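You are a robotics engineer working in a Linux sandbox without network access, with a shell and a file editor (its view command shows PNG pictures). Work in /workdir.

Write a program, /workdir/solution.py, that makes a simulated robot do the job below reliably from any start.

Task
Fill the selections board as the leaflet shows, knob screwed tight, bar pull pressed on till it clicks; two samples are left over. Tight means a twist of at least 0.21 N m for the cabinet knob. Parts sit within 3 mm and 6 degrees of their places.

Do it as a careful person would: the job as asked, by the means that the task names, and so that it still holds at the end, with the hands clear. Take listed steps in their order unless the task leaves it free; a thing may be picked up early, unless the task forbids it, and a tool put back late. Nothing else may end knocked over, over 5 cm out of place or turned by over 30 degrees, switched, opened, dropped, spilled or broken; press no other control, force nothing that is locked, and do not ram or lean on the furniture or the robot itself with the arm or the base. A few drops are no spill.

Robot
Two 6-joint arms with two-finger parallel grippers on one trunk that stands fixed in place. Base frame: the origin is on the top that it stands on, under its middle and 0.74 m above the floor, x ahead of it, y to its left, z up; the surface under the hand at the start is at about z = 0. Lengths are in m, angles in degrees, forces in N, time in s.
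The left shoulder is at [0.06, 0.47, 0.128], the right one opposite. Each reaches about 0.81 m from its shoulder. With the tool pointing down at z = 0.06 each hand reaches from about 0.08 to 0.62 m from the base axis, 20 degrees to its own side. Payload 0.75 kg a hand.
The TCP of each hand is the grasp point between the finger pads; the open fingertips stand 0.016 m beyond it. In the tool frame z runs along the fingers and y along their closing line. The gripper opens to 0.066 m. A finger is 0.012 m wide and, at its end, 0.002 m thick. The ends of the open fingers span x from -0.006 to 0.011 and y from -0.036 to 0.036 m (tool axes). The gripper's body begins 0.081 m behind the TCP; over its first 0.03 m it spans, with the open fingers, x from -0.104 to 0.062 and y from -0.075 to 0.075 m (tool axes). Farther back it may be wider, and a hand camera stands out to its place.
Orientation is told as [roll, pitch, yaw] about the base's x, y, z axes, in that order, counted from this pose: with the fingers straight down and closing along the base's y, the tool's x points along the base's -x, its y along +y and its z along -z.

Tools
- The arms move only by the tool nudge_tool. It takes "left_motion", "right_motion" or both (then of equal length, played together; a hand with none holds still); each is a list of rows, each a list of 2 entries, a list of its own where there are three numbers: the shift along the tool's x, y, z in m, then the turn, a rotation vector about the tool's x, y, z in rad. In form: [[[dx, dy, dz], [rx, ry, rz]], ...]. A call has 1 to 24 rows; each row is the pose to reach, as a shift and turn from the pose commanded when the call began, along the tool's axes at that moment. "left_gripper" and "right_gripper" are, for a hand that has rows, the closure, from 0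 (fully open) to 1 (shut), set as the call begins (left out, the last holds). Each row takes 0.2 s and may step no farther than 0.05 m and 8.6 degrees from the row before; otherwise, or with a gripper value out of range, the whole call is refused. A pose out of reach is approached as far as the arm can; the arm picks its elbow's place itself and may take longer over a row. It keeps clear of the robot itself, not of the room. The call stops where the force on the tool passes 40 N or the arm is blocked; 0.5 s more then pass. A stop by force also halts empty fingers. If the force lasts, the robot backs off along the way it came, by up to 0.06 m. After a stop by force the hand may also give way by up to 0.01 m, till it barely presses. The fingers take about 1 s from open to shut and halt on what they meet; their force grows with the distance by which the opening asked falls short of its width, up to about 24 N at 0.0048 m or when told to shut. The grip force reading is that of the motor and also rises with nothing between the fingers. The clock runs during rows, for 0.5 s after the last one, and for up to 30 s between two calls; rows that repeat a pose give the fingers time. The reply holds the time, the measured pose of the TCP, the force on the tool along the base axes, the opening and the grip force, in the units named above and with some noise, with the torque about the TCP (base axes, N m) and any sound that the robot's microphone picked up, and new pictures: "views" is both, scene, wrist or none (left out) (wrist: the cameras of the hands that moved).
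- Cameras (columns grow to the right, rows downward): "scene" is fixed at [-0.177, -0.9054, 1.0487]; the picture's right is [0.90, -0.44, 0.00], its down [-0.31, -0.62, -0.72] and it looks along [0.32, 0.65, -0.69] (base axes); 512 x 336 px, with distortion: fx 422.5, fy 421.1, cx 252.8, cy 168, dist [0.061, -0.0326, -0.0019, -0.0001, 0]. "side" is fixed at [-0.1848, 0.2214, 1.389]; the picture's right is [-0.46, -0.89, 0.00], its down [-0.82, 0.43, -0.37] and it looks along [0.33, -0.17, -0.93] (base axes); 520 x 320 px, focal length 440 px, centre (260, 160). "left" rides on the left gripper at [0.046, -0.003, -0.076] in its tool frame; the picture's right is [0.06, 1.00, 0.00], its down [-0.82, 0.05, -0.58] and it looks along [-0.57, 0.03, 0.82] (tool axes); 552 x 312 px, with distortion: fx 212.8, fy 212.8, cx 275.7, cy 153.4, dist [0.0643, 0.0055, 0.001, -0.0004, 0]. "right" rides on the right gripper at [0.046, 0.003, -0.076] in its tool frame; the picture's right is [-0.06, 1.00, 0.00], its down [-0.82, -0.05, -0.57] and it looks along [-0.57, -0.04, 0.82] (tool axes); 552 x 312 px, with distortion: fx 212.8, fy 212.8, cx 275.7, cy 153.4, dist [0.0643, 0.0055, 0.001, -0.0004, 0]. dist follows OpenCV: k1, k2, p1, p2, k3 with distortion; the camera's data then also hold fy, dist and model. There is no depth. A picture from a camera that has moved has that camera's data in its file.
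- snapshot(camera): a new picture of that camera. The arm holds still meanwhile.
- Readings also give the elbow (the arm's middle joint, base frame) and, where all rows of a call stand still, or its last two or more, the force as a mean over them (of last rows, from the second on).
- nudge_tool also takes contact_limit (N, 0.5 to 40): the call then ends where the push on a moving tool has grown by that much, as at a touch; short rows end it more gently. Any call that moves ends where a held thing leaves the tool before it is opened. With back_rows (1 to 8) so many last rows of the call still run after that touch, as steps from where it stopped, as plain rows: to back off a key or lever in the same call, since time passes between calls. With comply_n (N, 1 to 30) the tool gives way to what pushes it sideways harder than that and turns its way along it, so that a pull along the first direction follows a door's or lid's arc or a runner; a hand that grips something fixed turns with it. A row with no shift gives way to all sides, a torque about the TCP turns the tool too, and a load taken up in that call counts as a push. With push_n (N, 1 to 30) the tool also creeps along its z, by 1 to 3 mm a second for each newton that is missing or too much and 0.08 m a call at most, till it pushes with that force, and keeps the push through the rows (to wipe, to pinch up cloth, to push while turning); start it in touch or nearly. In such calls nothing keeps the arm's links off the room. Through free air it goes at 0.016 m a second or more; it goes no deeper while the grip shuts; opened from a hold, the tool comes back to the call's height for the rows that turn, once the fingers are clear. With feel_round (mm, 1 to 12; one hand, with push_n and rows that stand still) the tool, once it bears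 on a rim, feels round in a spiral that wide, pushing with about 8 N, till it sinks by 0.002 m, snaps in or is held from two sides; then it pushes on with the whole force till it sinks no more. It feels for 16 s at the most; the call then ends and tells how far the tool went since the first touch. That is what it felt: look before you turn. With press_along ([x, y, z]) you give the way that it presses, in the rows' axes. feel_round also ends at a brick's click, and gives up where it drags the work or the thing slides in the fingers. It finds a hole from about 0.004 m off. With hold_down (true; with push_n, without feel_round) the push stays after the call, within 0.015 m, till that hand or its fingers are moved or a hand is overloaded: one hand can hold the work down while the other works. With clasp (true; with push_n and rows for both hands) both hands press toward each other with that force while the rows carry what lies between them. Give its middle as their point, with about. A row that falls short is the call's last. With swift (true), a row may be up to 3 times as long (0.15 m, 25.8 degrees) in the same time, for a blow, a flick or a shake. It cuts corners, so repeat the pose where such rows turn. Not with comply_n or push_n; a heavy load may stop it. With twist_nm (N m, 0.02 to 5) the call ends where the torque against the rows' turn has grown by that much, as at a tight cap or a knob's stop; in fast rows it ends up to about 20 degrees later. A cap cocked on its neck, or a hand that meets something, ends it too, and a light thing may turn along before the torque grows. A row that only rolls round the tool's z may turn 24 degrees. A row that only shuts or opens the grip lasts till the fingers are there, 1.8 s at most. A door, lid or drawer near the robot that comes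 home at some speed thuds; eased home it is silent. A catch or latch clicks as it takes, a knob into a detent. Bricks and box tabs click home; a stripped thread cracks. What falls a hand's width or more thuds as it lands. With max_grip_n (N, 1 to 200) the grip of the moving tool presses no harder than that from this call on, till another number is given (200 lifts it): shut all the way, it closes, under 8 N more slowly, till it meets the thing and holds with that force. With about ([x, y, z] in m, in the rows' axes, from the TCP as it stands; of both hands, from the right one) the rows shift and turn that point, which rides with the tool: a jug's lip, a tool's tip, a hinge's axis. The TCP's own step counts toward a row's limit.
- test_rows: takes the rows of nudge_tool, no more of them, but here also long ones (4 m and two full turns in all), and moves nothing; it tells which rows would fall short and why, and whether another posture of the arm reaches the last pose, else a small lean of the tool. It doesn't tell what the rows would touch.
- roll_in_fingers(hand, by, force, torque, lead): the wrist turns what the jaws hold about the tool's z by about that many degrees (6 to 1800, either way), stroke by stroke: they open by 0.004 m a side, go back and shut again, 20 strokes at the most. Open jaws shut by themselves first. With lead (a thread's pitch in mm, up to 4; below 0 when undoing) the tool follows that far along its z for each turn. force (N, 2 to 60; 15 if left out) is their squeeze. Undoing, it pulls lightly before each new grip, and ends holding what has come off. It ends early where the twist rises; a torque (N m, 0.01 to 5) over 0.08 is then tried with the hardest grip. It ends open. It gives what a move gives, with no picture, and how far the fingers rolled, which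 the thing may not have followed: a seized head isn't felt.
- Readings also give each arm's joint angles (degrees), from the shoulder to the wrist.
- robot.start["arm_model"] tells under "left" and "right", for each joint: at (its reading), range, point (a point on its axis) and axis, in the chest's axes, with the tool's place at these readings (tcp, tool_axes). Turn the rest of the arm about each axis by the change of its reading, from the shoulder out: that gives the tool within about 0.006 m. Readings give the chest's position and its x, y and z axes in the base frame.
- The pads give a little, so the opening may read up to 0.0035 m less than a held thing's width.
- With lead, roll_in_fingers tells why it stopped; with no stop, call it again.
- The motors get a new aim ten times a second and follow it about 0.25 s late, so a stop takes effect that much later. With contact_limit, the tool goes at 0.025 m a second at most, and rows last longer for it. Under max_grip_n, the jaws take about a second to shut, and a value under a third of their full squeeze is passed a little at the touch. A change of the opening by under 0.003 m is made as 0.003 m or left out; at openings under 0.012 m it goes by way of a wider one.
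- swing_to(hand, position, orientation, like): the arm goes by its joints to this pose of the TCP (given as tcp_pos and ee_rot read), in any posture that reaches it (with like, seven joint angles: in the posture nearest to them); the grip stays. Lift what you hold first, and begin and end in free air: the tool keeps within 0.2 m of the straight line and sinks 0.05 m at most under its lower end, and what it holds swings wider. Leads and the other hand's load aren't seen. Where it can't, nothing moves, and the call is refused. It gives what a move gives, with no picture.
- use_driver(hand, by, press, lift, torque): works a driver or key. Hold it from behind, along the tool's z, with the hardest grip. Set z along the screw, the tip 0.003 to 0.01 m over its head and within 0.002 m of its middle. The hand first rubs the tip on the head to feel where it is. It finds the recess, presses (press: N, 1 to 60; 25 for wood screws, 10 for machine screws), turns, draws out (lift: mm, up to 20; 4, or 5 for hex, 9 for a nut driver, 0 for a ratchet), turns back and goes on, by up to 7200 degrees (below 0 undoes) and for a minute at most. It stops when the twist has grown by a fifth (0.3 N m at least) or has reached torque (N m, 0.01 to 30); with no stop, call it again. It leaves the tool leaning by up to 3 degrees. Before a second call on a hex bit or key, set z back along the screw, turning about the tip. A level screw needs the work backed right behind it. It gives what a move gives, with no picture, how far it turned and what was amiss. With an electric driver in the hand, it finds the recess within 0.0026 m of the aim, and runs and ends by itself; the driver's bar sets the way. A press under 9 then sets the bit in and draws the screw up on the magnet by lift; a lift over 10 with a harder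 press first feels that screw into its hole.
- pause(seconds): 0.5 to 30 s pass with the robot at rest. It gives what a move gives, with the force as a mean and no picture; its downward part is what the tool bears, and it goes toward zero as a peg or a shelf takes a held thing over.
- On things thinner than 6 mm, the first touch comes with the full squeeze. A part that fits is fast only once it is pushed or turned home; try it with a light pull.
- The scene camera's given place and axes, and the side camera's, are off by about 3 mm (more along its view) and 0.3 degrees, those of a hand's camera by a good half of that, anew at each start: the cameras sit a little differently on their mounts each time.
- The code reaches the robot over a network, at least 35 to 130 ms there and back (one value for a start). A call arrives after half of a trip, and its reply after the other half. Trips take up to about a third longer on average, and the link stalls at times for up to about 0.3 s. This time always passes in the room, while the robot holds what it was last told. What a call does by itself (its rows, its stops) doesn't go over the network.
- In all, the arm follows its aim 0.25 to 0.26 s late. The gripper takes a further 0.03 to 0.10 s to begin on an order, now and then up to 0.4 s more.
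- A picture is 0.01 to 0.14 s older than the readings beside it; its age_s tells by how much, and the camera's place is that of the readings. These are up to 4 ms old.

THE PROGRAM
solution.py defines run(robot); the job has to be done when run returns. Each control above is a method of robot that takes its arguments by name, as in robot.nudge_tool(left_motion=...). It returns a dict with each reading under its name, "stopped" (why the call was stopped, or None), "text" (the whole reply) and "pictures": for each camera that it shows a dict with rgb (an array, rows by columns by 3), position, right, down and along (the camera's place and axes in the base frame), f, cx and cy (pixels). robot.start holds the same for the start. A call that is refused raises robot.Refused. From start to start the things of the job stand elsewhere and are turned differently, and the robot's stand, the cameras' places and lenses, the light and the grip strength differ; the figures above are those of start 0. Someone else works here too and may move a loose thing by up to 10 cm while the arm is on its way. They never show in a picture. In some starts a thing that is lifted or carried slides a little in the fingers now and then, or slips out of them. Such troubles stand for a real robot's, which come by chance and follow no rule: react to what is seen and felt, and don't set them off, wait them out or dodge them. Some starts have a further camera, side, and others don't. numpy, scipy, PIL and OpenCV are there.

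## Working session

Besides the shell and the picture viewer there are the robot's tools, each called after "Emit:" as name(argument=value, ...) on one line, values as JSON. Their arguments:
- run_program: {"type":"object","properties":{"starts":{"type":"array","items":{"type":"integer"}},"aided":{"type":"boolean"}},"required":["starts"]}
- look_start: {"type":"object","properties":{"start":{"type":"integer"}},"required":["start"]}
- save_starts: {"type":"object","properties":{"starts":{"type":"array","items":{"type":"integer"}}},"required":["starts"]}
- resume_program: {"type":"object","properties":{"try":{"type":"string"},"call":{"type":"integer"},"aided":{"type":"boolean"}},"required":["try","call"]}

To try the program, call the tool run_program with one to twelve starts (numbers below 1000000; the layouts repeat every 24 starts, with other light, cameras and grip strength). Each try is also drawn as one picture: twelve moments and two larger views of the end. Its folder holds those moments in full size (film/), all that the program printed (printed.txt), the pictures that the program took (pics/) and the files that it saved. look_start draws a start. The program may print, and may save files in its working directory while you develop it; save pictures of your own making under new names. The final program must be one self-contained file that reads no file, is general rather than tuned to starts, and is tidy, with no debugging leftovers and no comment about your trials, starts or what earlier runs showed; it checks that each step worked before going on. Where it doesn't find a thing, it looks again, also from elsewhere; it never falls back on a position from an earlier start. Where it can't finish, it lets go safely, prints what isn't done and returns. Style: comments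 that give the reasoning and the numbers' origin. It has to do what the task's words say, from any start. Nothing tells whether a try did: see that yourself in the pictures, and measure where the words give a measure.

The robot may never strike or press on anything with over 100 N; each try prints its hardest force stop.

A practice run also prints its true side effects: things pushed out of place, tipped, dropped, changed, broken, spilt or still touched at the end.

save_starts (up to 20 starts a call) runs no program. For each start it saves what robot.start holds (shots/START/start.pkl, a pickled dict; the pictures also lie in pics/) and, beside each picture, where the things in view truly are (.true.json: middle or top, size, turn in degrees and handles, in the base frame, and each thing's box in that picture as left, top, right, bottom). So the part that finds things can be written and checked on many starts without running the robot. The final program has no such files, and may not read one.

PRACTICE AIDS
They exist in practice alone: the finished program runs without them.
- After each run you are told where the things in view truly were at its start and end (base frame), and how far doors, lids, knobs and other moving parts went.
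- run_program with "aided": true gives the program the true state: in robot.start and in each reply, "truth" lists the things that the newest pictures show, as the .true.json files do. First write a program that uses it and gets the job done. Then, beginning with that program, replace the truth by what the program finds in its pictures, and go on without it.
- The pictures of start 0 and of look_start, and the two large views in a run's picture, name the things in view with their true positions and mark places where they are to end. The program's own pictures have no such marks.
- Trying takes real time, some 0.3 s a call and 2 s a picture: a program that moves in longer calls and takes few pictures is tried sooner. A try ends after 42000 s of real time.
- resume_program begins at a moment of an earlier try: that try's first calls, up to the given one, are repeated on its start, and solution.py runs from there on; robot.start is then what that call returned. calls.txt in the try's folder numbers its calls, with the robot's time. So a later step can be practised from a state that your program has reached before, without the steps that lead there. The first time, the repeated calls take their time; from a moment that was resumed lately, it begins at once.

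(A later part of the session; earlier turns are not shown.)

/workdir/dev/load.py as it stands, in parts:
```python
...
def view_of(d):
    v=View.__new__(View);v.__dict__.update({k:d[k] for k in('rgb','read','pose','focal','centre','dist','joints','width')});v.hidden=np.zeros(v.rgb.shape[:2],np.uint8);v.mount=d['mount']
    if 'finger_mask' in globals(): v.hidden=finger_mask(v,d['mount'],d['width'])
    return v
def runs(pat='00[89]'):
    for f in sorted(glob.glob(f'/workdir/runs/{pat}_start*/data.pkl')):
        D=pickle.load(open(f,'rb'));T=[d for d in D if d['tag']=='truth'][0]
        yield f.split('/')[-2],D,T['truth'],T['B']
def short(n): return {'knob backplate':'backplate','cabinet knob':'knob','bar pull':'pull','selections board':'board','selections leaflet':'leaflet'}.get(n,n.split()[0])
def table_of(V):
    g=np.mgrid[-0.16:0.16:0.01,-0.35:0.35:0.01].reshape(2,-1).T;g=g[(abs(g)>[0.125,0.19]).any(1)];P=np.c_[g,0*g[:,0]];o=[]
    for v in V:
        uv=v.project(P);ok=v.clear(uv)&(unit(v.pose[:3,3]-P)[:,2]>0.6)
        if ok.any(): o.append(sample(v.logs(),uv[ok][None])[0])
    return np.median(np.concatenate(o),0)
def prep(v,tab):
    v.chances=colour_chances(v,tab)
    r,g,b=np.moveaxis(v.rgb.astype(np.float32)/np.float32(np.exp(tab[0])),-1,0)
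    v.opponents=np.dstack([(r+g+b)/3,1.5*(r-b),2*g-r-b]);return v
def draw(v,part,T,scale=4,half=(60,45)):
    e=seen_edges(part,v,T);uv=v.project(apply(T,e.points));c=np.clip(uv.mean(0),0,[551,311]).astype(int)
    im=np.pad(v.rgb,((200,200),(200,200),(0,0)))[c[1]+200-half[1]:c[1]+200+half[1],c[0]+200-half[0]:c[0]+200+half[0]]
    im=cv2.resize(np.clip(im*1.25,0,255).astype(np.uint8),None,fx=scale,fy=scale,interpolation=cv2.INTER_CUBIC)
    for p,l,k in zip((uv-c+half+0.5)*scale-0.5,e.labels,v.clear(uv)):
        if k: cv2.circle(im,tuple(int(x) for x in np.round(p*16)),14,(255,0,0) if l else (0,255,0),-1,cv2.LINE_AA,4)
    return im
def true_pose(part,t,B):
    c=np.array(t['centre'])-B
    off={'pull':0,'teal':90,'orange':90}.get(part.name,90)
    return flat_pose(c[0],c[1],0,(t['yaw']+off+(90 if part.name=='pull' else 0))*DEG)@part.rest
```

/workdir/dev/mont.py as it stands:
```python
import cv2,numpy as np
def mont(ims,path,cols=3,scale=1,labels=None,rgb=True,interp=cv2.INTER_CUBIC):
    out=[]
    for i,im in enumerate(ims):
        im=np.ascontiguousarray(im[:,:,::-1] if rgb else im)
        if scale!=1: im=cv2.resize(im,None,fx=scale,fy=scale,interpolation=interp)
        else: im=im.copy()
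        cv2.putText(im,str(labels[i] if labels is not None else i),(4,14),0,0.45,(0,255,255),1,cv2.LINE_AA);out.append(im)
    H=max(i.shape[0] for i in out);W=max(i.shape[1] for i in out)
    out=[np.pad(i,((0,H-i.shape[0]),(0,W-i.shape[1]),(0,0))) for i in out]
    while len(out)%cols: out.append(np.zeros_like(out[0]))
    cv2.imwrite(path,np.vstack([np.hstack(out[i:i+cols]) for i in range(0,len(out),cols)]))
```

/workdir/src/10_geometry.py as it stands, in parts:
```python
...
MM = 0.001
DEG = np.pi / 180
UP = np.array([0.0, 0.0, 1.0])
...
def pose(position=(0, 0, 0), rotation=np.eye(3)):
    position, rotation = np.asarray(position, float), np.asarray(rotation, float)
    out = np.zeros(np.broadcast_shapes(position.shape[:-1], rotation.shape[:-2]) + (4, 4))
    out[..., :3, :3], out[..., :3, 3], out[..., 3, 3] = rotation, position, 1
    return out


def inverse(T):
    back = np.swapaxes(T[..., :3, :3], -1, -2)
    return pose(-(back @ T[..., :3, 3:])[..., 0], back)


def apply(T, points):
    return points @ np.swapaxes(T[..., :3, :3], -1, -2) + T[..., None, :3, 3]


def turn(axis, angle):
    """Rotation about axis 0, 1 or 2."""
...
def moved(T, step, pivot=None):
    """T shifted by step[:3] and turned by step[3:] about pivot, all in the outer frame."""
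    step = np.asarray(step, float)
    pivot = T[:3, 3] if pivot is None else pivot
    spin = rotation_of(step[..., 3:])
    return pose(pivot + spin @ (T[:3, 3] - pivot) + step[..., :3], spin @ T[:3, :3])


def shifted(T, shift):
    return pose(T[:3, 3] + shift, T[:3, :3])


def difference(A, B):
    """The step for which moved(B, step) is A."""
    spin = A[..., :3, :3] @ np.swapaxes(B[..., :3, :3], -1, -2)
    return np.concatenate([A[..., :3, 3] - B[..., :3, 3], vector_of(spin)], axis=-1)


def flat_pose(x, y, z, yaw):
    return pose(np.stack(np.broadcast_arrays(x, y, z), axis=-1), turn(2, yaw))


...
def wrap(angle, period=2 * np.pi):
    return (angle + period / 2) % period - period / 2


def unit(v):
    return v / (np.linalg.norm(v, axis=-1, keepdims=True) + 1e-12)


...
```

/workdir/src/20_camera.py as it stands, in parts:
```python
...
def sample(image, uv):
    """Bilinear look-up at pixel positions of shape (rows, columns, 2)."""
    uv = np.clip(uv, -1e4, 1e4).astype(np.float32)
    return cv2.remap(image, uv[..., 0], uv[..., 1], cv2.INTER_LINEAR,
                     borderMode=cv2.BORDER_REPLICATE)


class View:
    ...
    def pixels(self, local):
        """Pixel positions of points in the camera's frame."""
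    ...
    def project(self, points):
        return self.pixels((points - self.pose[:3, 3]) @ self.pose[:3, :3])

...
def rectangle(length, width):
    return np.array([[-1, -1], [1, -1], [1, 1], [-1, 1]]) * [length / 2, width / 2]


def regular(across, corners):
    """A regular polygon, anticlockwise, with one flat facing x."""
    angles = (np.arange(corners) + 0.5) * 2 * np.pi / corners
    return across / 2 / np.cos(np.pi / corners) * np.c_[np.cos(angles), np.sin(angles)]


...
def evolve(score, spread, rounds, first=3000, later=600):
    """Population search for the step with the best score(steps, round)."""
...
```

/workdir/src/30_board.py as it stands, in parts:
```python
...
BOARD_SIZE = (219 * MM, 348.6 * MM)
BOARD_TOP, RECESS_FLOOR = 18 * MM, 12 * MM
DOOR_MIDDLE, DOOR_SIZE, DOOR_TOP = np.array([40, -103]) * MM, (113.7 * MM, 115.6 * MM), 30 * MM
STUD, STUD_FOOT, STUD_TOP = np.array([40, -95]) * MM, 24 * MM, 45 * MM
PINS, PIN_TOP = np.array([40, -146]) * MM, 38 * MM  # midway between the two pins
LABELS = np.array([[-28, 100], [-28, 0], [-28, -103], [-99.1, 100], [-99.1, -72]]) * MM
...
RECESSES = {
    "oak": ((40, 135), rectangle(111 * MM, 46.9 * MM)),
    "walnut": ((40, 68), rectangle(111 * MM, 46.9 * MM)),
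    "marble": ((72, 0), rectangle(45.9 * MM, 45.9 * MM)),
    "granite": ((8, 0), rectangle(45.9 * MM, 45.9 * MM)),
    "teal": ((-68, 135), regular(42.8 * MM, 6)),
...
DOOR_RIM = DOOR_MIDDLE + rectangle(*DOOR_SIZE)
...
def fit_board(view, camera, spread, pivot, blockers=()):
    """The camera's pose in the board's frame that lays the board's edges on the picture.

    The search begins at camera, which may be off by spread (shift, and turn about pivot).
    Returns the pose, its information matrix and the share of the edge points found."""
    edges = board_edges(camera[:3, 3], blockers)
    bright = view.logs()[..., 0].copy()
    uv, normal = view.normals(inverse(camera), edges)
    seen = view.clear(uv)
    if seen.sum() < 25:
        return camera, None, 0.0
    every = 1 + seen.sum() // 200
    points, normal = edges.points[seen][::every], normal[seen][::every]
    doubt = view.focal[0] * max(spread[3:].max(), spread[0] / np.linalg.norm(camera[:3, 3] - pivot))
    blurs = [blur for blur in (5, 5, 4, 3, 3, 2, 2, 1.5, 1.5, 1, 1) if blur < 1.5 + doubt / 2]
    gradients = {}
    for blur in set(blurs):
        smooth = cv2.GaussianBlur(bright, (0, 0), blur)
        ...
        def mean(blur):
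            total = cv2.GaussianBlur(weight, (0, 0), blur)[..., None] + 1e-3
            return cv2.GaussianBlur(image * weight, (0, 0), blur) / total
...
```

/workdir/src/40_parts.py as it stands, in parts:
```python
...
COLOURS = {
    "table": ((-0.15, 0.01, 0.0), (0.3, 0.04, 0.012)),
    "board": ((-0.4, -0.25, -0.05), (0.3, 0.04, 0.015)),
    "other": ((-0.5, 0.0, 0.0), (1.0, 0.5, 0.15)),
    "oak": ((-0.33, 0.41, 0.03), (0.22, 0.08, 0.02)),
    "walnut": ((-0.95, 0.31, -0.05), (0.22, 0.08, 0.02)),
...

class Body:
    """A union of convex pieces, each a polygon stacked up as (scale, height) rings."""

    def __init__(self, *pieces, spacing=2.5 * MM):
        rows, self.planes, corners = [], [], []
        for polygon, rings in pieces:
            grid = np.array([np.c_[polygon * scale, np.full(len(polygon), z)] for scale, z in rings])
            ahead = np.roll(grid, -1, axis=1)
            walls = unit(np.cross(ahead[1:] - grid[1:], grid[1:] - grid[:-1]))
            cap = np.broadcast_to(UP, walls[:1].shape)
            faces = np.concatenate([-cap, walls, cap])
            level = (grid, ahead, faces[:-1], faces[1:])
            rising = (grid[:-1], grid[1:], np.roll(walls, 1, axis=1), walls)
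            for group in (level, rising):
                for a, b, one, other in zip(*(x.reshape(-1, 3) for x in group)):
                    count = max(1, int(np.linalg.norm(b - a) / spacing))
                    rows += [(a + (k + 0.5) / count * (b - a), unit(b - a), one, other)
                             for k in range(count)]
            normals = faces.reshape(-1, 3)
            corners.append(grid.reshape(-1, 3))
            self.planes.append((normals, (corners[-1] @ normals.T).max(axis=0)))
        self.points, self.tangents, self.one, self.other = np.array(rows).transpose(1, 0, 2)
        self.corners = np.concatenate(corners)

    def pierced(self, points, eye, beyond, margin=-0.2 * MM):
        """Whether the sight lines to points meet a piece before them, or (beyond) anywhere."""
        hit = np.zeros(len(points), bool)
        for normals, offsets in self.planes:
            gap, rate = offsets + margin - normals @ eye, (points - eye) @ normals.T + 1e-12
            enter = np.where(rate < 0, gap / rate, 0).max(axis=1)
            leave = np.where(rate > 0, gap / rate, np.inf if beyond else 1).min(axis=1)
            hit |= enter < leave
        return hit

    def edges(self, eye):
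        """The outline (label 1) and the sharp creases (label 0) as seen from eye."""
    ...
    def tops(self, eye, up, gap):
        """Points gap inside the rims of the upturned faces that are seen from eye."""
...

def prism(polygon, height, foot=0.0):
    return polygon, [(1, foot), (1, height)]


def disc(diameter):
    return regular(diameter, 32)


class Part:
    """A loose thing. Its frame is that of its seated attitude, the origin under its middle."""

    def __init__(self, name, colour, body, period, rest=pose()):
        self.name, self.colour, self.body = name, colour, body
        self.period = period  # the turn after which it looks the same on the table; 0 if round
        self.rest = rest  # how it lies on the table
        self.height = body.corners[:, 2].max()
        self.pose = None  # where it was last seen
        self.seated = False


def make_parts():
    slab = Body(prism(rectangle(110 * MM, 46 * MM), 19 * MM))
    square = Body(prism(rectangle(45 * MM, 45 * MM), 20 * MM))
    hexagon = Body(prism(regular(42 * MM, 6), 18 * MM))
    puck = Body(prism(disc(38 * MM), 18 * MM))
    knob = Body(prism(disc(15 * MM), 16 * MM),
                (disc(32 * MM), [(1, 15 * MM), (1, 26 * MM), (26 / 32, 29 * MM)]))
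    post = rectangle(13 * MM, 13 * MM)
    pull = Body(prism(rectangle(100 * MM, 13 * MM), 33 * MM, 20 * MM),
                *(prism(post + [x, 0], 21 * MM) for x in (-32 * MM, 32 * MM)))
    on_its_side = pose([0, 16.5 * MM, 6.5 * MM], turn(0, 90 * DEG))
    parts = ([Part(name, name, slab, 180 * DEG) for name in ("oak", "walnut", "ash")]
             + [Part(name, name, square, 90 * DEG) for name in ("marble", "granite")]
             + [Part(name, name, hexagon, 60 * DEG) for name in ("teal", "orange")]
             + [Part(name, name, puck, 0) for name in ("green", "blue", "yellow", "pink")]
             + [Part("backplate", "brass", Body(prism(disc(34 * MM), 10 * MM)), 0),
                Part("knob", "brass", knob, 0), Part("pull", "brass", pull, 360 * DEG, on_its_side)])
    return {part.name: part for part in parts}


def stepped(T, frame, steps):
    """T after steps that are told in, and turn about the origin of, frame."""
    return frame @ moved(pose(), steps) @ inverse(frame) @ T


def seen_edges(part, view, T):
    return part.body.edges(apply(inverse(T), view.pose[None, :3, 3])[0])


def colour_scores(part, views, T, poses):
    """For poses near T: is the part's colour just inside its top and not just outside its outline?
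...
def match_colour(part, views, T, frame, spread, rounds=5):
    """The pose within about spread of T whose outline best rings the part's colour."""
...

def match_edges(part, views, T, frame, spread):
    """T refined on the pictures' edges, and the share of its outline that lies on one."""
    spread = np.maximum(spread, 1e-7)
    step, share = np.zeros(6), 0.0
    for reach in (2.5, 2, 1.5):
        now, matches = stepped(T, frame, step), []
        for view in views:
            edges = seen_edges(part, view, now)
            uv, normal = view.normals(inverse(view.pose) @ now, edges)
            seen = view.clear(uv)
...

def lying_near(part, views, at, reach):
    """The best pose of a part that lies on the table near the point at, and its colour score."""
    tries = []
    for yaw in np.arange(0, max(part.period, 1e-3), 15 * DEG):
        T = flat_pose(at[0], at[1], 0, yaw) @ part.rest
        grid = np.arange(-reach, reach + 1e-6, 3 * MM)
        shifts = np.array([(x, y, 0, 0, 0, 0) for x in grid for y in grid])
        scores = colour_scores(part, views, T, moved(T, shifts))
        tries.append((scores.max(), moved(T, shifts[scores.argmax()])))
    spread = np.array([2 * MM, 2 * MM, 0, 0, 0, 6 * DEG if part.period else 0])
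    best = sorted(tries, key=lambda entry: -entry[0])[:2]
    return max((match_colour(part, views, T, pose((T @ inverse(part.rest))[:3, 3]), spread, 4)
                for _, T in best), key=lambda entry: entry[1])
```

View /workdir/tmp/a.png

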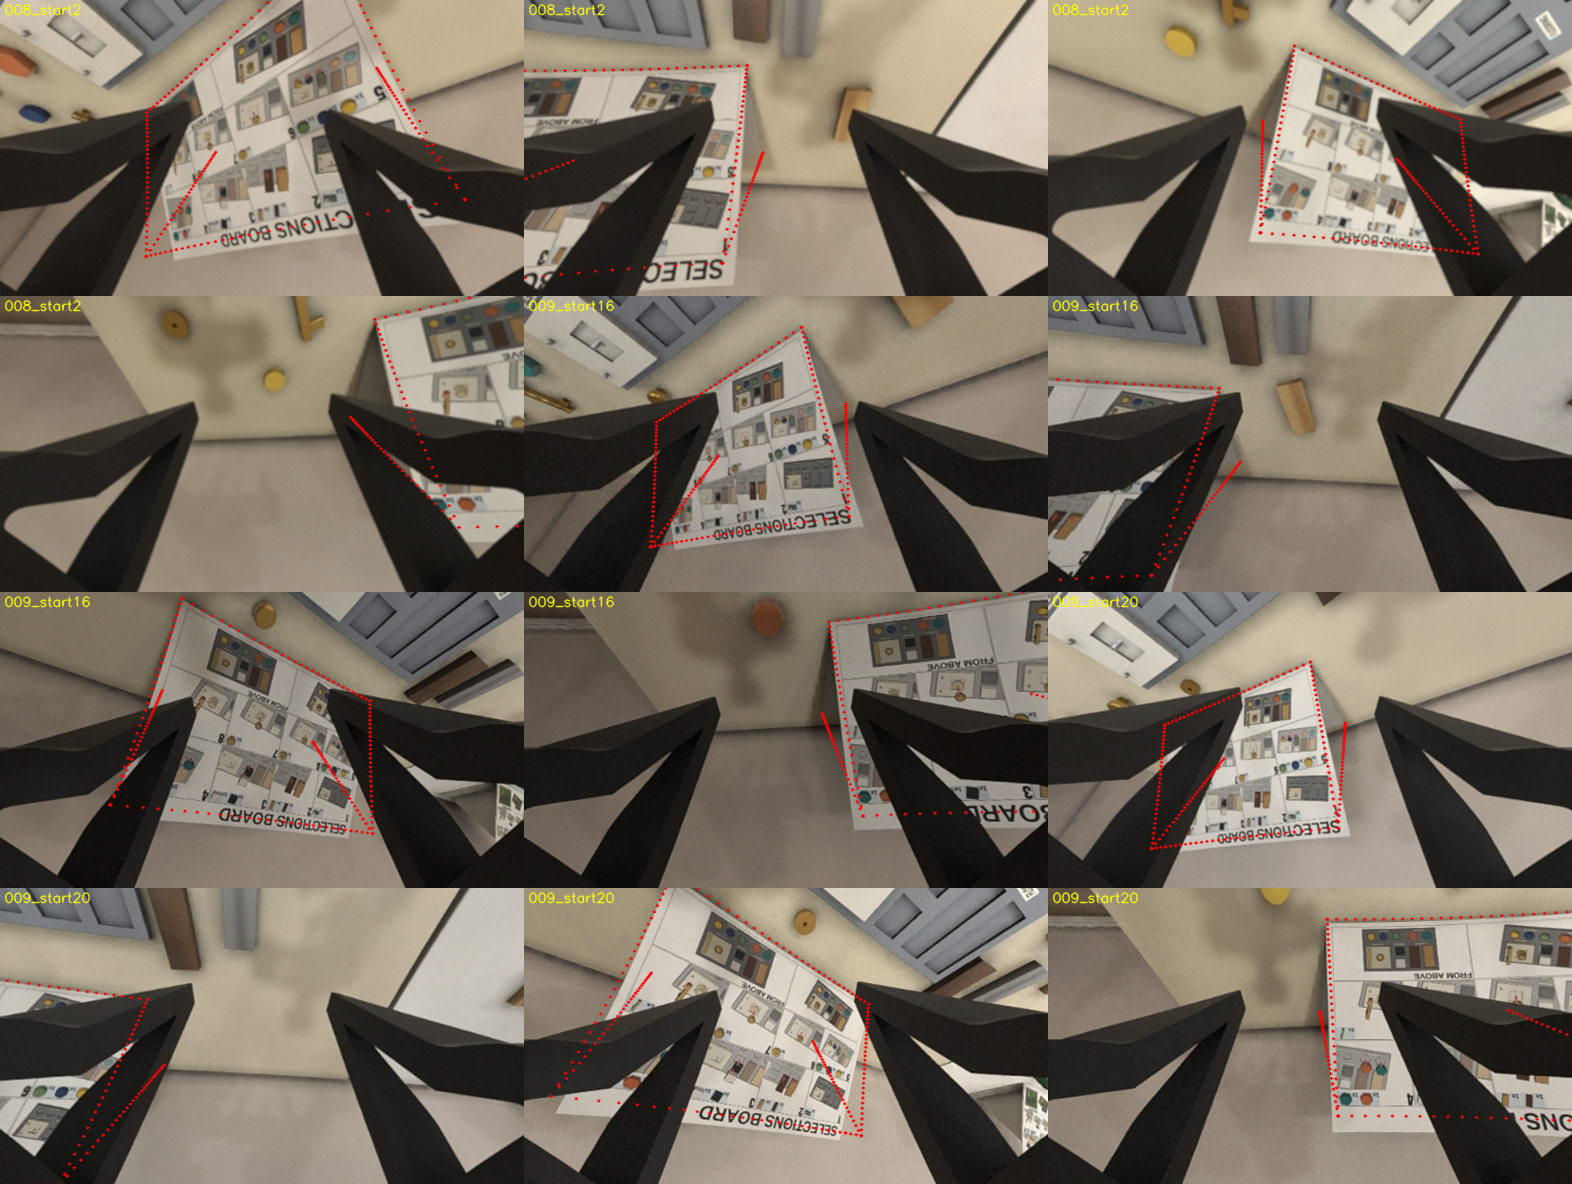

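```bash
cd /workdir && cat > src/45_search.py <<'E'
# --------------------------------------------------------------------------------------
# Finding things in a set of pictures
# --------------------------------------------------------------------------------------
# The leaflet is an A3 sheet that leans back by 27 degrees on a prop. Its frame has the origin
# under the middle of the sheet's lower edge; the body is the whole tent.
LEAFLET_WIDTH, LEAFLET_SLOPE = 0.42, np.array([0.132, 0.0, 0.265])
LEAFLET = Body(([[0, -0.21], [0.193, -0.21], [0.193, 0.21], [0, 0.21]],
                [[0.132, -0.21], [0.134, -0.21], [0.134, 0.21], [0.132, 0.21]], 0.265), spacing=10 * MM)

CELL = 3 * MM
PLAN = np.stack(np.meshgrid(np.arange(-0.42, 0.44, CELL), np.arange(-0.68, 0.68, CELL),
                            indexing="ij"), axis=-1)


def locate_leaflet(views):
    """The leaflet's pose, from where white paper meets the table, and how well that shows."""
    slope, across = unit(LEAFLET_SLOPE), np.linspace(-0.2, 0.2, 30)
    rising = np.linspace(0.01, 0.2, 14)
    border = np.vstack([np.c_[0 * across, across, 0 * across]]
                       + [rising[:, None] * slope + [0, side * LEAFLET_WIDTH / 2, 0] for side in (-1, 1)])
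    inward = np.repeat([slope, [0, 1, 0], [0, -1, 0]], [30, 14, 14], axis=0)
    guess = flat_pose(0.19, 0, 0, 0)  # only the middle of the search, which spans the whole table
    papers = [view.chances["marble"] + view.chances["ash"] for view in views]

    def score(steps, number):
        poses = moved(guess, steps @ np.eye(6)[[0, 1, 5]])
        depth = max(3 * MM, 20 * MM * 0.6**number)
        sums, counts = np.zeros((2, len(steps), len(border)))
        for view, paper in zip(views, papers):
            inner, outer = (view.project(apply(poses, border + k * depth * inward)) for k in (1, -1))
            clear = view.clear(inner) & view.clear(outer)
            sums += (sample(paper, inner) - sample(paper, outer)) * clear
            counts += clear
        return (sums / (counts + 0.5)).mean(axis=1)

    step = evolve(score, np.array([0.06, 0.1, 12 * DEG]), 8, 2500, 400)
    return moved(guess, step @ np.eye(6)[[0, 1, 5]]), score(step[None], 8)[0]


def worth(view, points):
    """How well a view shows these places: near and from above is best."""
    sight = view.pose[:3, 3] - points
    distance = np.linalg.norm(sight, axis=-1)
    return view.clear(view.project(points)) * np.clip(sight[..., 2] / distance, 0, 1) ** 3 / distance


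def plan_maps(views, colours, heights):
    """The chance of each colour over the table's plan, at these heights, as all views see it."""
    points = np.dstack([PLAN, np.broadcast_to(heights, PLAN.shape[:2])])
    sums, total = dict.fromkeys(colours, 0.0), 0.3
    for view in views:
        uv, weight = view.project(points), worth(view, points)
        total = total + weight
        for colour in colours:
            sums[colour] = sums[colour] + weight * sample(view.chances[colour], uv)
    return {colour: np.float32(sums[colour] / total) for colour in colours}


def blobs(chance, count):
    """The places of the strongest patches of a sample's size."""
    response = cv2.GaussianBlur(chance, (0, 0), 9 * MM / CELL) - cv2.GaussianBlur(chance, (0, 0), 30 * MM / CELL)
    places = []
    while len(places) < count and response.max() > 0.04:
        places.append(PLAN[np.unravel_index(response.argmax(), response.shape)])
        response[np.linalg.norm(PLAN - places[-1], axis=-1) < 35 * MM] = 0
    return places


def best_views(views, at, count=4):
    """The views that show the surroundings of a place best."""
    ring = at + np.c_[regular(50 * MM, 8), np.zeros(8)]
    worths = np.array([worth(view, ring).mean() for view in views])
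    return [views[k] for k in np.argsort(-worths)[:count] if worths[k] > 0.25 * worths.max()]
E
python3 - <<'E'
s=open('/workdir/src/40_parts.py').read()
old=s[s.index('class Body:'):s.index("            ahead = np.roll(grid")]
new='''class Body:
    """A union of convex pieces, each given by rings of corners, anticlockwise, from below."""

    def __init__(self, *pieces, spacing=2.5 * MM):
        rows, self.planes, corners = [], [], []
        for grid in pieces:
'''
s=s.replace(old,new)
s=s.replace('''def prism(polygon, height, foot=0.0):
    return polygon, [(1, foot), (1, height)]
''','''def stack(*rings):
    """A piece of a body from (polygon, height) pairs."""
    return np.array([np.c_[polygon, np.full(len(polygon), z)] for polygon, z in rings])


def prism(polygon, height, foot=0.0):
    return stack((polygon, foot), (polygon, height))
''')
s=s.replace('''(disc(32 * MM), [(1, 15 * MM), (1, 26 * MM), (26 / 32, 29 * MM)]))''','''stack((disc(32 * MM), 15 * MM), (disc(32 * MM), 26 * MM), (disc(26 * MM), 29 * MM)))''')
open('/workdir/src/40_parts.py','w').write(s)
s=open('/workdir/src/45_search.py').read()
a=s.index('LEAFLET = Body');b=s.index('CELL =')
s=s[:a]+'''LEAFLET = Body(stack((rectangle(0.193, LEAFLET_WIDTH) + [0.0965, 0], 0),
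                     (rectangle(2 * MM, LEAFLET_WIDTH) + LEAFLET_SLOPE[:2], LEAFLET_SLOPE[2])),
               spacing=10 * MM)

'''+s[b:]
open('/workdir/src/45_search.py','w').write(s)
E
sed -i "s/off={'pull':0,'teal':90,'orange':90}.get(part.name,90)/off=90/; s/+(90 if part.name=='pull' else 0)//" dev/load.py
cat > tmp/l.py <<'E'
exec(open('/workdir/dev/load.py').read())
ims=[]
for name,D,T,B in runs():
    t=T['selections leaflet'];L=flat_pose(*(np.array(t['centre'])-B)[:2],0,(t['yaw']+90)*DEG)@pose([-.0965,0,0])
    V=[]
    for side in('left','right'):
        tab=table_of([view_of(d) for d in D if d['tag']=='cal' and d['side']==side])
        V+=[prep(view_of(d),tab) for d in D if d['tag'] in('survey',) and d['side']==side]
    t0=time.time();F,sc=locate_leaflet(V);d=difference(F,L);print(name,d[:2]*1000,round(d[5]/DEG,1),round(sc,2),round(time.time()-t0,1))
    t0=time.time();M=plan_maps(V,list(COLOURS),0.018);print(round(time.time()-t0,1))
    col=dict(table=(200,190,160),board=(90,100,130),other=(0,0,0),oak=(220,150,70),walnut=(110,50,20),marble=(255,255,255),granite=(60,0,90),ash=(140,140,140),teal=(0,200,200),orange=(255,90,0),green=(0,200,0),blue=(0,0,255),yellow=(255,255,0),pink=(255,120,200),brass=(160,130,0))
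    ims.append(sum(M[c][...,None]*col[c] for c in M).astype(np.uint8)[::-1,::-1])
mont(ims[:9],'tmp/a.png',3,1.15)
E
python3 tmp/l.py
```

```text
008_start0 [ 2.27 -0.95] -0.5 0.6 0.6
0.4
008_start2 [3.41 0.15] -0.2 0.63 0.6
0.4
009_start13 [ 2.76 -1.06] 0.0 0.66 0.6
0.4
009_start15 [ 2.55 -0.36] -0.5 0.65 0.5
0.4
009_start16 [2.93 0.11] -0.4 0.64 0.6
0.4
009_start18 [ 0.75 -1.36] -0.3 0.57 0.5
0.4
009_start19 [ 3.29 -0.52] 0.2 0.66 0.5
0.4
009_start20 [ 3.97 -2.48] 0.6 0.65 0.5
0.3
009_start22 [ 3.57 -1.18] 0.4 0.68 0.6
0.4
009_start23 [3.7  0.27] -0.4 0.74 0.6
0.4
```

View /workdir/tmp/a.png

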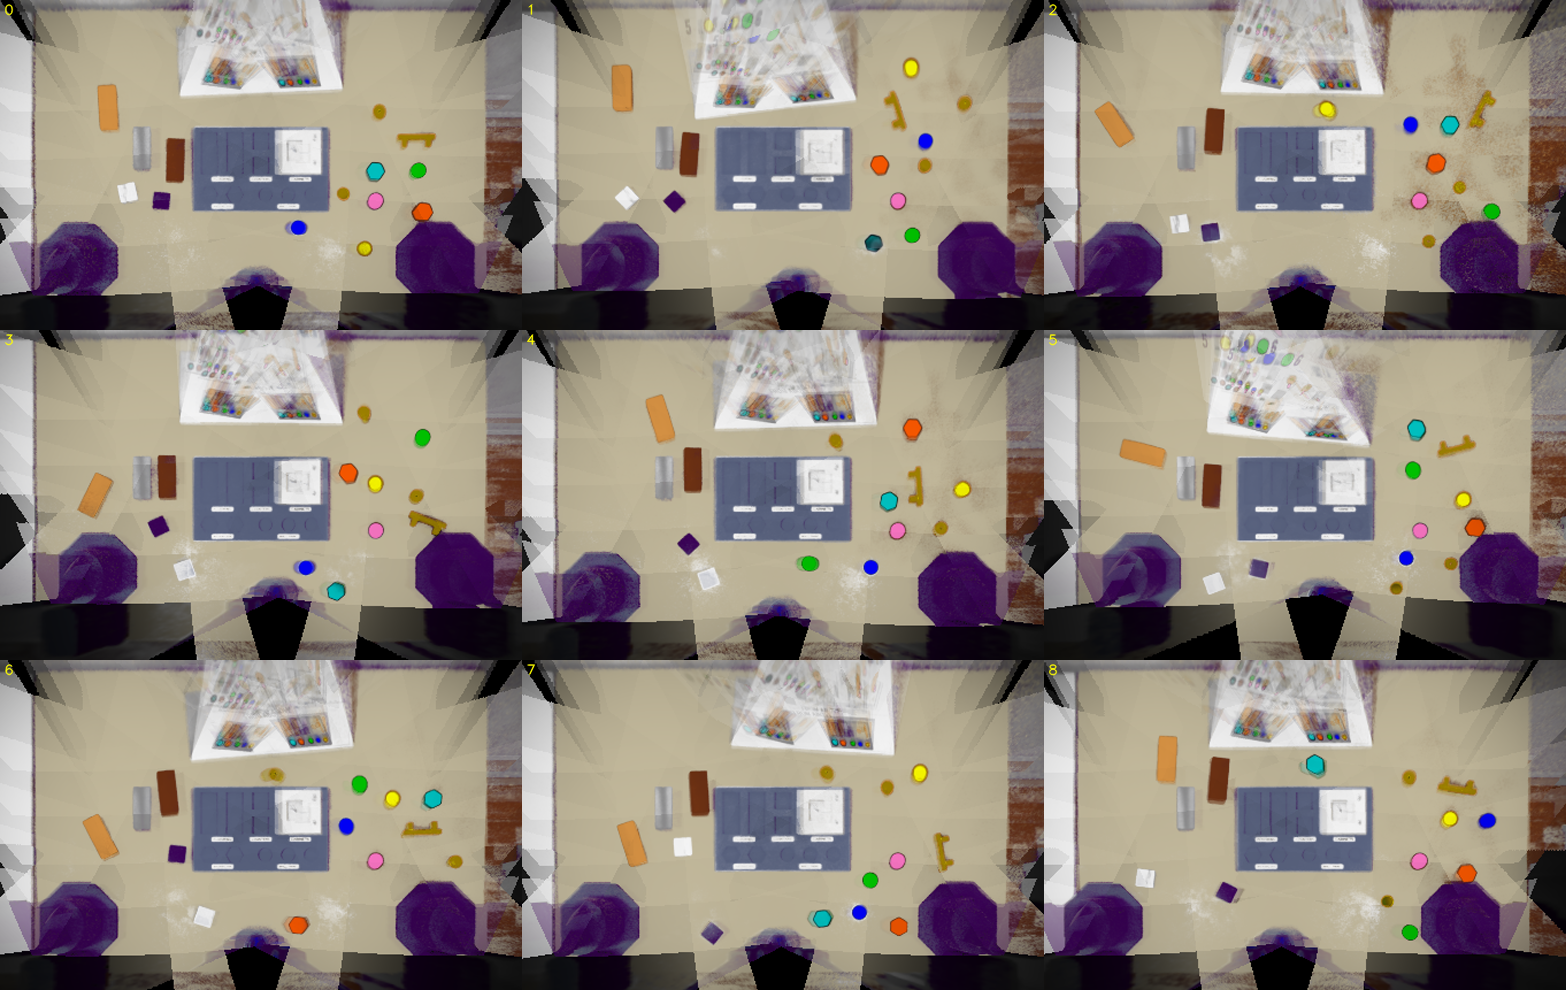

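```bash
cd /workdir && python3 - <<'E'
s=open('src/40_parts.py').read()
a=s.index('class Body:');b=s.index('    def pierced')
s=s[:a]+'''class Body:
    """A union of convex pieces, each given by rings of corners, anticlockwise, from below."""

    def __init__(self, *pieces, spacing=2.5 * MM):
        self.pieces = [grid.reshape(-1, 3) for grid in pieces]
        self.corners = np.concatenate(self.pieces)
        self.middle = (self.corners.min(axis=0) + self.corners.max(axis=0)) / 2
        self.radius = np.linalg.norm(self.corners - self.middle, axis=1).max()
        rows, self.planes = [], []
        for grid, corners in zip(pieces, self.pieces):
            ahead = np.roll(grid, -1, axis=1)
            walls = unit(np.cross(ahead[1:] - grid[1:], grid[1:] - grid[:-1]))
            cap = np.broadcast_to(UP, walls[:1].shape)
            faces = np.concatenate([-cap, walls, cap])
            level = (grid, ahead, faces[:-1], faces[1:])
            rising = (grid[:-1], grid[1:], np.roll(walls, 1, axis=1), walls)
            for group in (level, rising):
                for a, b, one, other in zip(*(x.reshape(-1, 3) for x in group)):
                    count = max(1, int(np.linalg.norm(b - a) / spacing))
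                    rows += [(a + (k + 0.5) / count * (b - a), unit(b - a), one, other)
                             for k in range(count)]
            normals = np.vstack([-UP, walls.reshape(-1, 3), UP])
            self.planes.append((normals, (corners @ normals.T).max(axis=0)))
        # Points along all edges, each with the edge's direction and the two faces that meet there.
        self.points, self.tangents, self.one, self.other = np.array(rows).transpose(1, 0, 2)

    def distance(self, points):
        """At most the distance of the nearest of these points; below zero inside."""
        return min((points @ normals.T - offsets).max(axis=1).min() for normals, offsets in self.planes)

    def gap(self, other, T):
        """The room between this body and another that stands at T in this one's frame."""
        rough = np.linalg.norm(apply(T, other.middle[None])[0] - self.middle) - self.radius - other.radius
        if rough > 30 * MM:
            return rough
        return min(self.distance(apply(T, np.vstack([other.points, other.corners]))),
                   other.distance(apply(inverse(T), np.vstack([self.points, self.corners]))))

'''+s[b:]
a=s.index('class Part:');b=s.index('def stepped')
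s=s[:a]+'''class Part:
    """A loose thing. Its frame is that of its seated attitude, the origin under its middle."""

    def __init__(self, name, colour, body, period, width, rests=(pose(),)):
        self.name, self.colour, self.body = name, colour, body
        self.period = period  # the turn about z after which it looks the same; 0 if round
        self.width = width  # between the fingers
        self.rests = rests  # the ways in which it can lie on a level top
        self.height = body.corners[:, 2].max()
        self.pose = None  # where it was last seen
        self.seated = False

    def twins(self):
        """The turns that leave it the same, for a round part in steps of 15 degrees."""
        return flat_pose(0, 0, 0, np.arange(0, 2 * np.pi - 1e-6, self.period or 15 * DEG))

    def rest_at(self, T):
        """The way of lying that is nearest to the pose T."""
        return max(self.rests, key=lambda rest: rest[2, 2] * T[2, 2] + np.hypot(*rest[2, :2]) * np.hypot(*T[2, :2]))


POST = 32 * MM  # from the pull's middle to each of its posts


def make_parts():
    slab = Body(prism(rectangle(110 * MM, 46 * MM), 19 * MM))
    square = Body(prism(rectangle(45 * MM, 45 * MM), 20 * MM))
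    hexagon = Body(prism(regular(42 * MM, 6), 18 * MM))
    puck = Body(prism(disc(38 * MM), 18 * MM))
    plate = Body(prism(disc(34 * MM), 10 * MM))
    knob = Body(prism(disc(15 * MM), 16 * MM),
                stack((disc(32 * MM), 15 * MM), (disc(32 * MM), 26 * MM), (disc(26 * MM), 29 * MM)))
    pull = Body(prism(rectangle(100 * MM, 13 * MM), 33 * MM, 20 * MM),
                *(prism(rectangle(13 * MM, 13 * MM) + [x, 0], 21 * MM) for x in (-POST, POST)))
    on_its_side = pose([0, 16.5 * MM, 6.5 * MM], turn(0, 90 * DEG))
    parts = ([Part(name, name, slab, 180 * DEG, 46 * MM) for name in ("oak", "walnut", "ash")]
             + [Part(name, name, square, 90 * DEG, 45 * MM) for name in ("marble", "granite")]
             + [Part(name, name, hexagon, 60 * DEG, 42 * MM) for name in ("teal", "orange")]
             + [Part(name, name, puck, 0, 38 * MM) for name in ("green", "blue", "yellow", "pink")]
             + [Part("backplate", "brass", plate, 0, 34 * MM), Part("knob", "brass", knob, 0, 32 * MM),
                Part("pull", "brass", pull, 180 * DEG, 13 * MM, (pose(), on_its_side))])
    return {part.name: part for part in parts}


'''+s[b:]
s=s[:s.index('def lying_near')].rstrip()+'\n\n\n'
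s=s.replace('''def match_edges(part, views, T, frame, spread):
    """T refined on the pictures' edges, and the share of its outline that lies on one."""''','''def match_edges(part, views, T, frame, spread, sunk=-1.0):
    """T refined on the pictures' edges, and the share of its outline that lies on one.

    The part's edges up to the height sunk are taken to be hidden in a recess."""''')
s=s.replace('''            seen = view.clear(uv)
            if seen.any():''','''            seen = view.clear(uv) & (edges.points[:, 2] > sunk)
            if seen.any():''')
open('src/40_parts.py','w').write(s)

s=open('src/45_search.py').read()
a=s.index('def blobs');b=s.index('def best_views')
s=s[:a]+'''def plan_matches(part, rest, chance, count):
    """The places and yaws at which the part's plan best rings a patch of this chance."""
    period = part.period if rest[2, 2] > 0.5 else 2 * np.pi
    half = int(part.body.radius / CELL) + 6
    yaws, responses = np.arange(0, max(period, 1e-3) - 1e-6, 12 * DEG), []
    for yaw in yaws:
        inside = np.zeros((2 * half + 1, 2 * half + 1), np.uint8)
        for corners in part.body.pieces:
            cells = apply(flat_pose(0, 0, 0, yaw) @ rest, corners)[:, 1::-1] / CELL + half
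            cv2.fillConvexPoly(inside, cv2.convexHull(np.round(cells * 16).astype(np.int32)), 1, shift=4)
        ring = cv2.dilate(inside, cv2.getStructuringElement(cv2.MORPH_ELLIPSE, (9, 9))) - inside
        responses.append(cv2.filter2D(chance, -1, np.float32(inside / inside.sum() - ring / ring.sum())))
    response, which, matches = np.max(responses, axis=0), np.argmax(responses, axis=0), []
    while len(matches) < count and response.max() > 0.15:
        cell = np.unravel_index(response.argmax(), response.shape)
        matches.append((PLAN[cell], yaws[which[cell]]))
        response[np.linalg.norm(PLAN - PLAN[cell], axis=-1) < 35 * MM] = 0
    return matches


def fit_resting(part, views, T, reach, tilt=0.0):
    """The pose within about reach of T of a part at rest, and a score from 0 to 2."""
    frame = pose(apply(T, part.body.middle[None])[0])
    yaw = 0.0 if part.period == 0 and T[2, 2] > 0.5 else 6 * DEG
    T, _ = match_colour(part, views, T, frame, np.array([reach, reach, 0.03 * tilt, tilt, tilt, yaw]))
    frame = pose(apply(T, part.body.middle[None])[0])
    T, share = match_edges(part, views, T, frame, np.array([4 * MM, 4 * MM, 3 * MM, tilt, tilt, yaw]))
    return T, share + colour_scores(part, views, T, T[None])[0]


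'''+s[b:]
open('src/45_search.py','w').write(s)
E
cat > src/48_scene.py <<'E'
# --------------------------------------------------------------------------------------
# The scene: where everything is. Poses are told in the frame that the board had at first.
# --------------------------------------------------------------------------------------
BOARD_SLAB = Body(prism(rectangle(*BOARD_SIZE), BOARD_TOP), spacing=8 * MM)
DOOR = Body(prism(DOOR_RIM, DOOR_TOP), spacing=5 * MM)
STUD_AND_PINS = Body(prism(STUD + regular(6 * MM, 4), STUD_TOP),
                     *(prism(PINS + [x, 0] + regular(6 * MM, 4), PIN_TOP) for x in (-POST, POST)))

# The robot's own fixed pieces as its cameras show them: a mast, and a plate and turret per arm.
MAST = Body(prism(regular(0.105, 12), 0.04), prism(regular(0.07, 12), 0.5), spacing=10 * MM)
ARM_FOOT = Body(prism(regular(0.2, 8), 0.02), prism(regular(0.12, 12), 0.17), spacing=10 * MM)

FOUND = 1.0  # the score of fit_resting from which a part counts as seen; a good view gives 1.6


class Scene:
    def __init__(self, base, shoulders):
        self.parts = make_parts()
        self.board = pose()
        self.leaflet = None
        self.robot = [(MAST, base)] + [(ARM_FOOT, base @ pose([x, y, 0])) for x, y, _ in shoulders]
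        self.bare = np.zeros(PLAN.shape[:2], bool)  # where the plan shows nothing but table

    def seat(self, part):
        """Where a part belongs, in the board's own frame."""
        if part.name in RECESSES:
            return pose([*np.array(RECESSES[part.name][0]) * MM, RECESS_FLOOR])
        return pose({"backplate": [*STUD, STUD_FOOT], "knob": [*STUD, STUD_FOOT + 10 * MM],
                     "pull": [*PINS, DOOR_TOP]}[part.name])

    def seated(self):
        """The bodies that are on the board for good, with their poses in its frame."""
        return [(part.body, self.seat(part)) for part in self.parts.values() if part.seated]

    def board_bodies(self):
        return [(body, self.board @ T) for body, T in
                [(BOARD_SLAB, pose()), (DOOR, pose()), (STUD_AND_PINS, pose())] + self.seated()]

    def obstacles(self, but=None):
        loose = [(part.body, part.pose) for part in self.parts.values()
                 if part.pose is not None and not part.seated and part is not but]
        leaflet = [] if self.leaflet is None else [(LEAFLET, self.leaflet)]
        return self.robot + self.board_bodies() + loose + leaflet

    def plan_heights(self, bodies):
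        """The height of the tallest of these bodies over each cell of the plan."""
        heights = np.zeros(PLAN.shape[:2], np.float32)
        pieces = [apply(T, corners) for body, T in bodies for corners in body.pieces]
        for corners in sorted(pieces, key=lambda corners: corners[:, 2].max()):
            cells = np.round((corners[:, :2] - PLAN[0, 0])[:, ::-1] / CELL).astype(np.int32)
            cv2.fillConvexPoly(heights, cv2.convexHull(cells), float(corners[:, 2].max()))
        return heights

    def read_survey(self, views):
        """Find the leaflet and all loose parts anew in pictures that cover the table."""
        leaflet, score = locate_leaflet(views)
        if score > 0.3:
            self.leaflet = leaflet
        tall = self.robot + ([] if self.leaflet is None else [(LEAFLET, self.leaflet)])
        if self.leaflet is not None:
            for view in views:
                hide(view, LEAFLET, self.leaflet)  # it has pictures of the parts on it
        support = self.plan_heights([entry for entry in self.board_bodies() if entry[0] is not STUD_AND_PINS])
        loose = [part for part in self.parts.values() if not part.seated]
        chances = plan_maps(views, {part.colour for part in loose} | {"table"}, support + 16 * MM)
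        free = self.plan_heights(tall) == 0
        self.bare = free & (support == 0) & (cv2.blur(chances["table"], (5, 5)) > 0.4)
        taken = [apply(self.board @ T, body.middle[None])[0] for body, T in self.seated()]
        candidates = []
        for part in loose:
            part.pose = None
            for rest in part.rests:
                for at, yaw in plan_matches(part, rest, chances[part.colour] * free, 4):
                    candidates += self.tries_at(part, views, flat_pose(*at, 0, yaw) @ rest, support)
        # The best matches go first, and two parts never share a place.
        for score, part, T in sorted(candidates, key=lambda entry: -entry[0]):
            middle = apply(T, part.body.middle[None])[0]
            if score > FOUND and part.pose is None and all(
                    np.linalg.norm(middle - other) > 14 * MM for other in taken):
                part.pose = T
                part.score = score  #D
                taken.append(middle)
        self.candidates = candidates  #D

    def tries_at(self, part, views, T, support):
        """Fits of a part near T: level on the table, and at any height and tilt on the board."""
        middle = apply(T, part.body.middle[None])[0]
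        near = np.linalg.norm(PLAN - middle[:2], axis=-1) < 15 * MM
        tries = []
        for height in np.unique(np.round(support[near], 2)):
            start = shifted(T, UP * support[near][abs(support[near] - height) < 6 * MM].max())
            chosen = best_views(views, middle + UP * height)
            found, score = fit_resting(part, chosen, start, 4 * MM, 8 * DEG if support[near].any() else 0)
            tries.append((score, part, found))
        return tries


E
python3 - <<'E'
s=open('/workdir/src/45_search.py').read()
s=s.replace('''def worth(view''','''def hide(view, body, T):
    """Mask the pixels that a body covers."""
    local = apply(inverse(view.pose) @ T, body.points)
    uv = view.pixels(local[local[:, 2] > 0.2 * np.linalg.norm(local, axis=1)])
    if len(uv):
        cv2.fillConvexPoly(view.hidden, cv2.convexHull(np.round(uv).astype(np.int32)), 1)


def worth(view''')
open('/workdir/src/45_search.py','w').write(s+'\n\n')
s=open('/workdir/src/30_board.py').read()
s=s.replace("np.array([40, -95]) * MM, 24 * MM, 45 * MM","np.array([40, -95]) * MM, 24.5 * MM, 45 * MM").replace("* MM, 38 * MM  # midway","* MM, 39.5 * MM  # midway")
open('/workdir/src/30_board.py','w').write(s)
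E
sed -i 's/\*DEG)@part.rest/*DEG)@part.rests[-1]/' dev/load.py
cat > tmp/l.py <<'E'
exec(open('/workdir/dev/load.py').read())
for name,D,T,B in runs():
    V=[]
    for side in('left','right'):
        tab=table_of([view_of(d) for d in D if d['tag']=='cal' and d['side']==side])
        V+=[prep(view_of(d),tab) for d in D if d['tag'] in('survey',) and d['side']==side]
    t0=time.time();S=Scene(pose(-B),[(0.06,0.47,0),(0.06,-0.47,0)]);S.read_survey(V);out=[]
    T={short(k):v for k,v in T.items()}
    for n,p in S.parts.items():
        tp=true_pose(p,T[n],B)
        rival=max([s for s,q,X in S.candidates if (q is p)!=(np.linalg.norm((X@np.r_[q.body.middle,1]-tp@np.r_[p.body.middle,1])[:2])<0.014)]+[0])
        if p.pose is None: out.append(f'{n} MISSING');continue
        d=difference(p.pose,tp);yaw=wrap(d[5],p.period if n!='pull' else 2*np.pi)/DEG if p.period else 0
        if np.linalg.norm(d[:3])>0.004 or abs(yaw)>2 or p.score<1.35 or rival>p.score-0.4: out.append(f'{n} {(d[:3]*1000).round()} {yaw:.0f} s{p.score:.2f} r{rival:.2f}')
    print(name,round(time.time()-t0,1),'; '.join(out))
E
python3 tmp/l.py
```

```text
008_start0 4.3 yellow [-1.  0. -2.] 0 s1.26 r0.00; backplate [-1. -0.  1.] 0 s1.94 r1.64; knob [-0.  0. -0.] 0 s1.22 r1.64
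008_start2 4.4 granite [ 2.  0. -4.] 0 s1.72 r0.61; teal MISSING; backplate [-0. -0. -2.] 0 s1.79 r1.48; knob [-2.  0.  1.] 0 s1.22 r1.48
009_start13 4.2 marble [ 0.  2. -5.] 0 s1.62 r1.06; backplate [-0. -1. -2.] 0 s1.80 r1.40; knob [ 0. -0. -1.] 0 s1.28 r1.40
009_start15 4.2 granite [ 1.  1. -4.] 1 s1.81 r0.54; pink [ 1.  0. -5.] 0 s1.80 r0.00; knob [-1.  0. -1.] 0 s1.53 r1.41
009_start16 4.9 marble [-0. -1. -2.] -0 s1.44 r1.09; knob [-0. -0. -0.] 0 s1.47 r1.41
009_start18 4.6 yellow [-1. -2. -4.] 0 s1.63 r0.00; pink [-0. -1. -5.] 0 s1.90 r0.00; backplate [-1. -1. -1.] 0 s1.93 r1.56; knob MISSING
009_start19 4.5 knob [ 0. -2. -2.] 0 s1.50 r1.42
009_start20 4.8 knob [ 0. -0. -1.] 0 s1.42 r1.38
009_start22 5.0 blue [ 1. -3. -4.] 0 s1.97 r0.00; backplate [ 1. -1. -2.] 0 s1.89 r1.49; knob [-1. -1.  1.] 0 s1.44 r1.49
009_start23 4.5 backplate [-1.  0.  1.] 0 s1.96 r1.56; knob [ 1. -1. -1.] 0 s1.63 r1.56
```

```bash
cd /workdir && cat > tmp/l2.py <<'E'
exec(open('/workdir/dev/load.py').read())
ims=[];lab=[];P=make_parts()
for name,D,T,B in runs():
    want={'008_start2':['teal','knob'],'009_start18':['knob'],'008_start0':['knob','yellow']}.get(name)
    if not want: continue
    V=[]
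    for side in('left','right'):
        tab=table_of([view_of(d) for d in D if d['tag']=='cal' and d['side']==side])
        V+=[prep(view_of(d),tab) for d in D if d['tag'] in('survey',) and d['side']==side]
    T={short(k):v for k,v in T.items()}
    for n in want:
        tp=true_pose(P[n],T[n],B);ch=best_views(V,tp[:3,3],6)
        for v in ch:
            im=draw(v,P[n],tp,4,(30,26));uv=v.project(apply(tp,P[n].body.tops(apply(inverse(tp),v.pose[None,:3,3])[0],UP,0.004)))
            c={k:float(sample(m,uv[None]).mean()) for k,m in v.chances.items()};top=sorted(c,key=c.get)[::-1][:2]
            ims.append(im);lab.append(' '.join(f'{k}{c[k]:.1f}' for k in top)+f' w{worth(v,tp[None,:3,3])[0]:.1f}')
        for k in range(6-len(ch)): ims.append(ims[-1]*0);lab.append('')
mont(ims,'tmp/a.png',6,1,lab)
E
python3 tmp/l2.py
```

```text
(no output)
```

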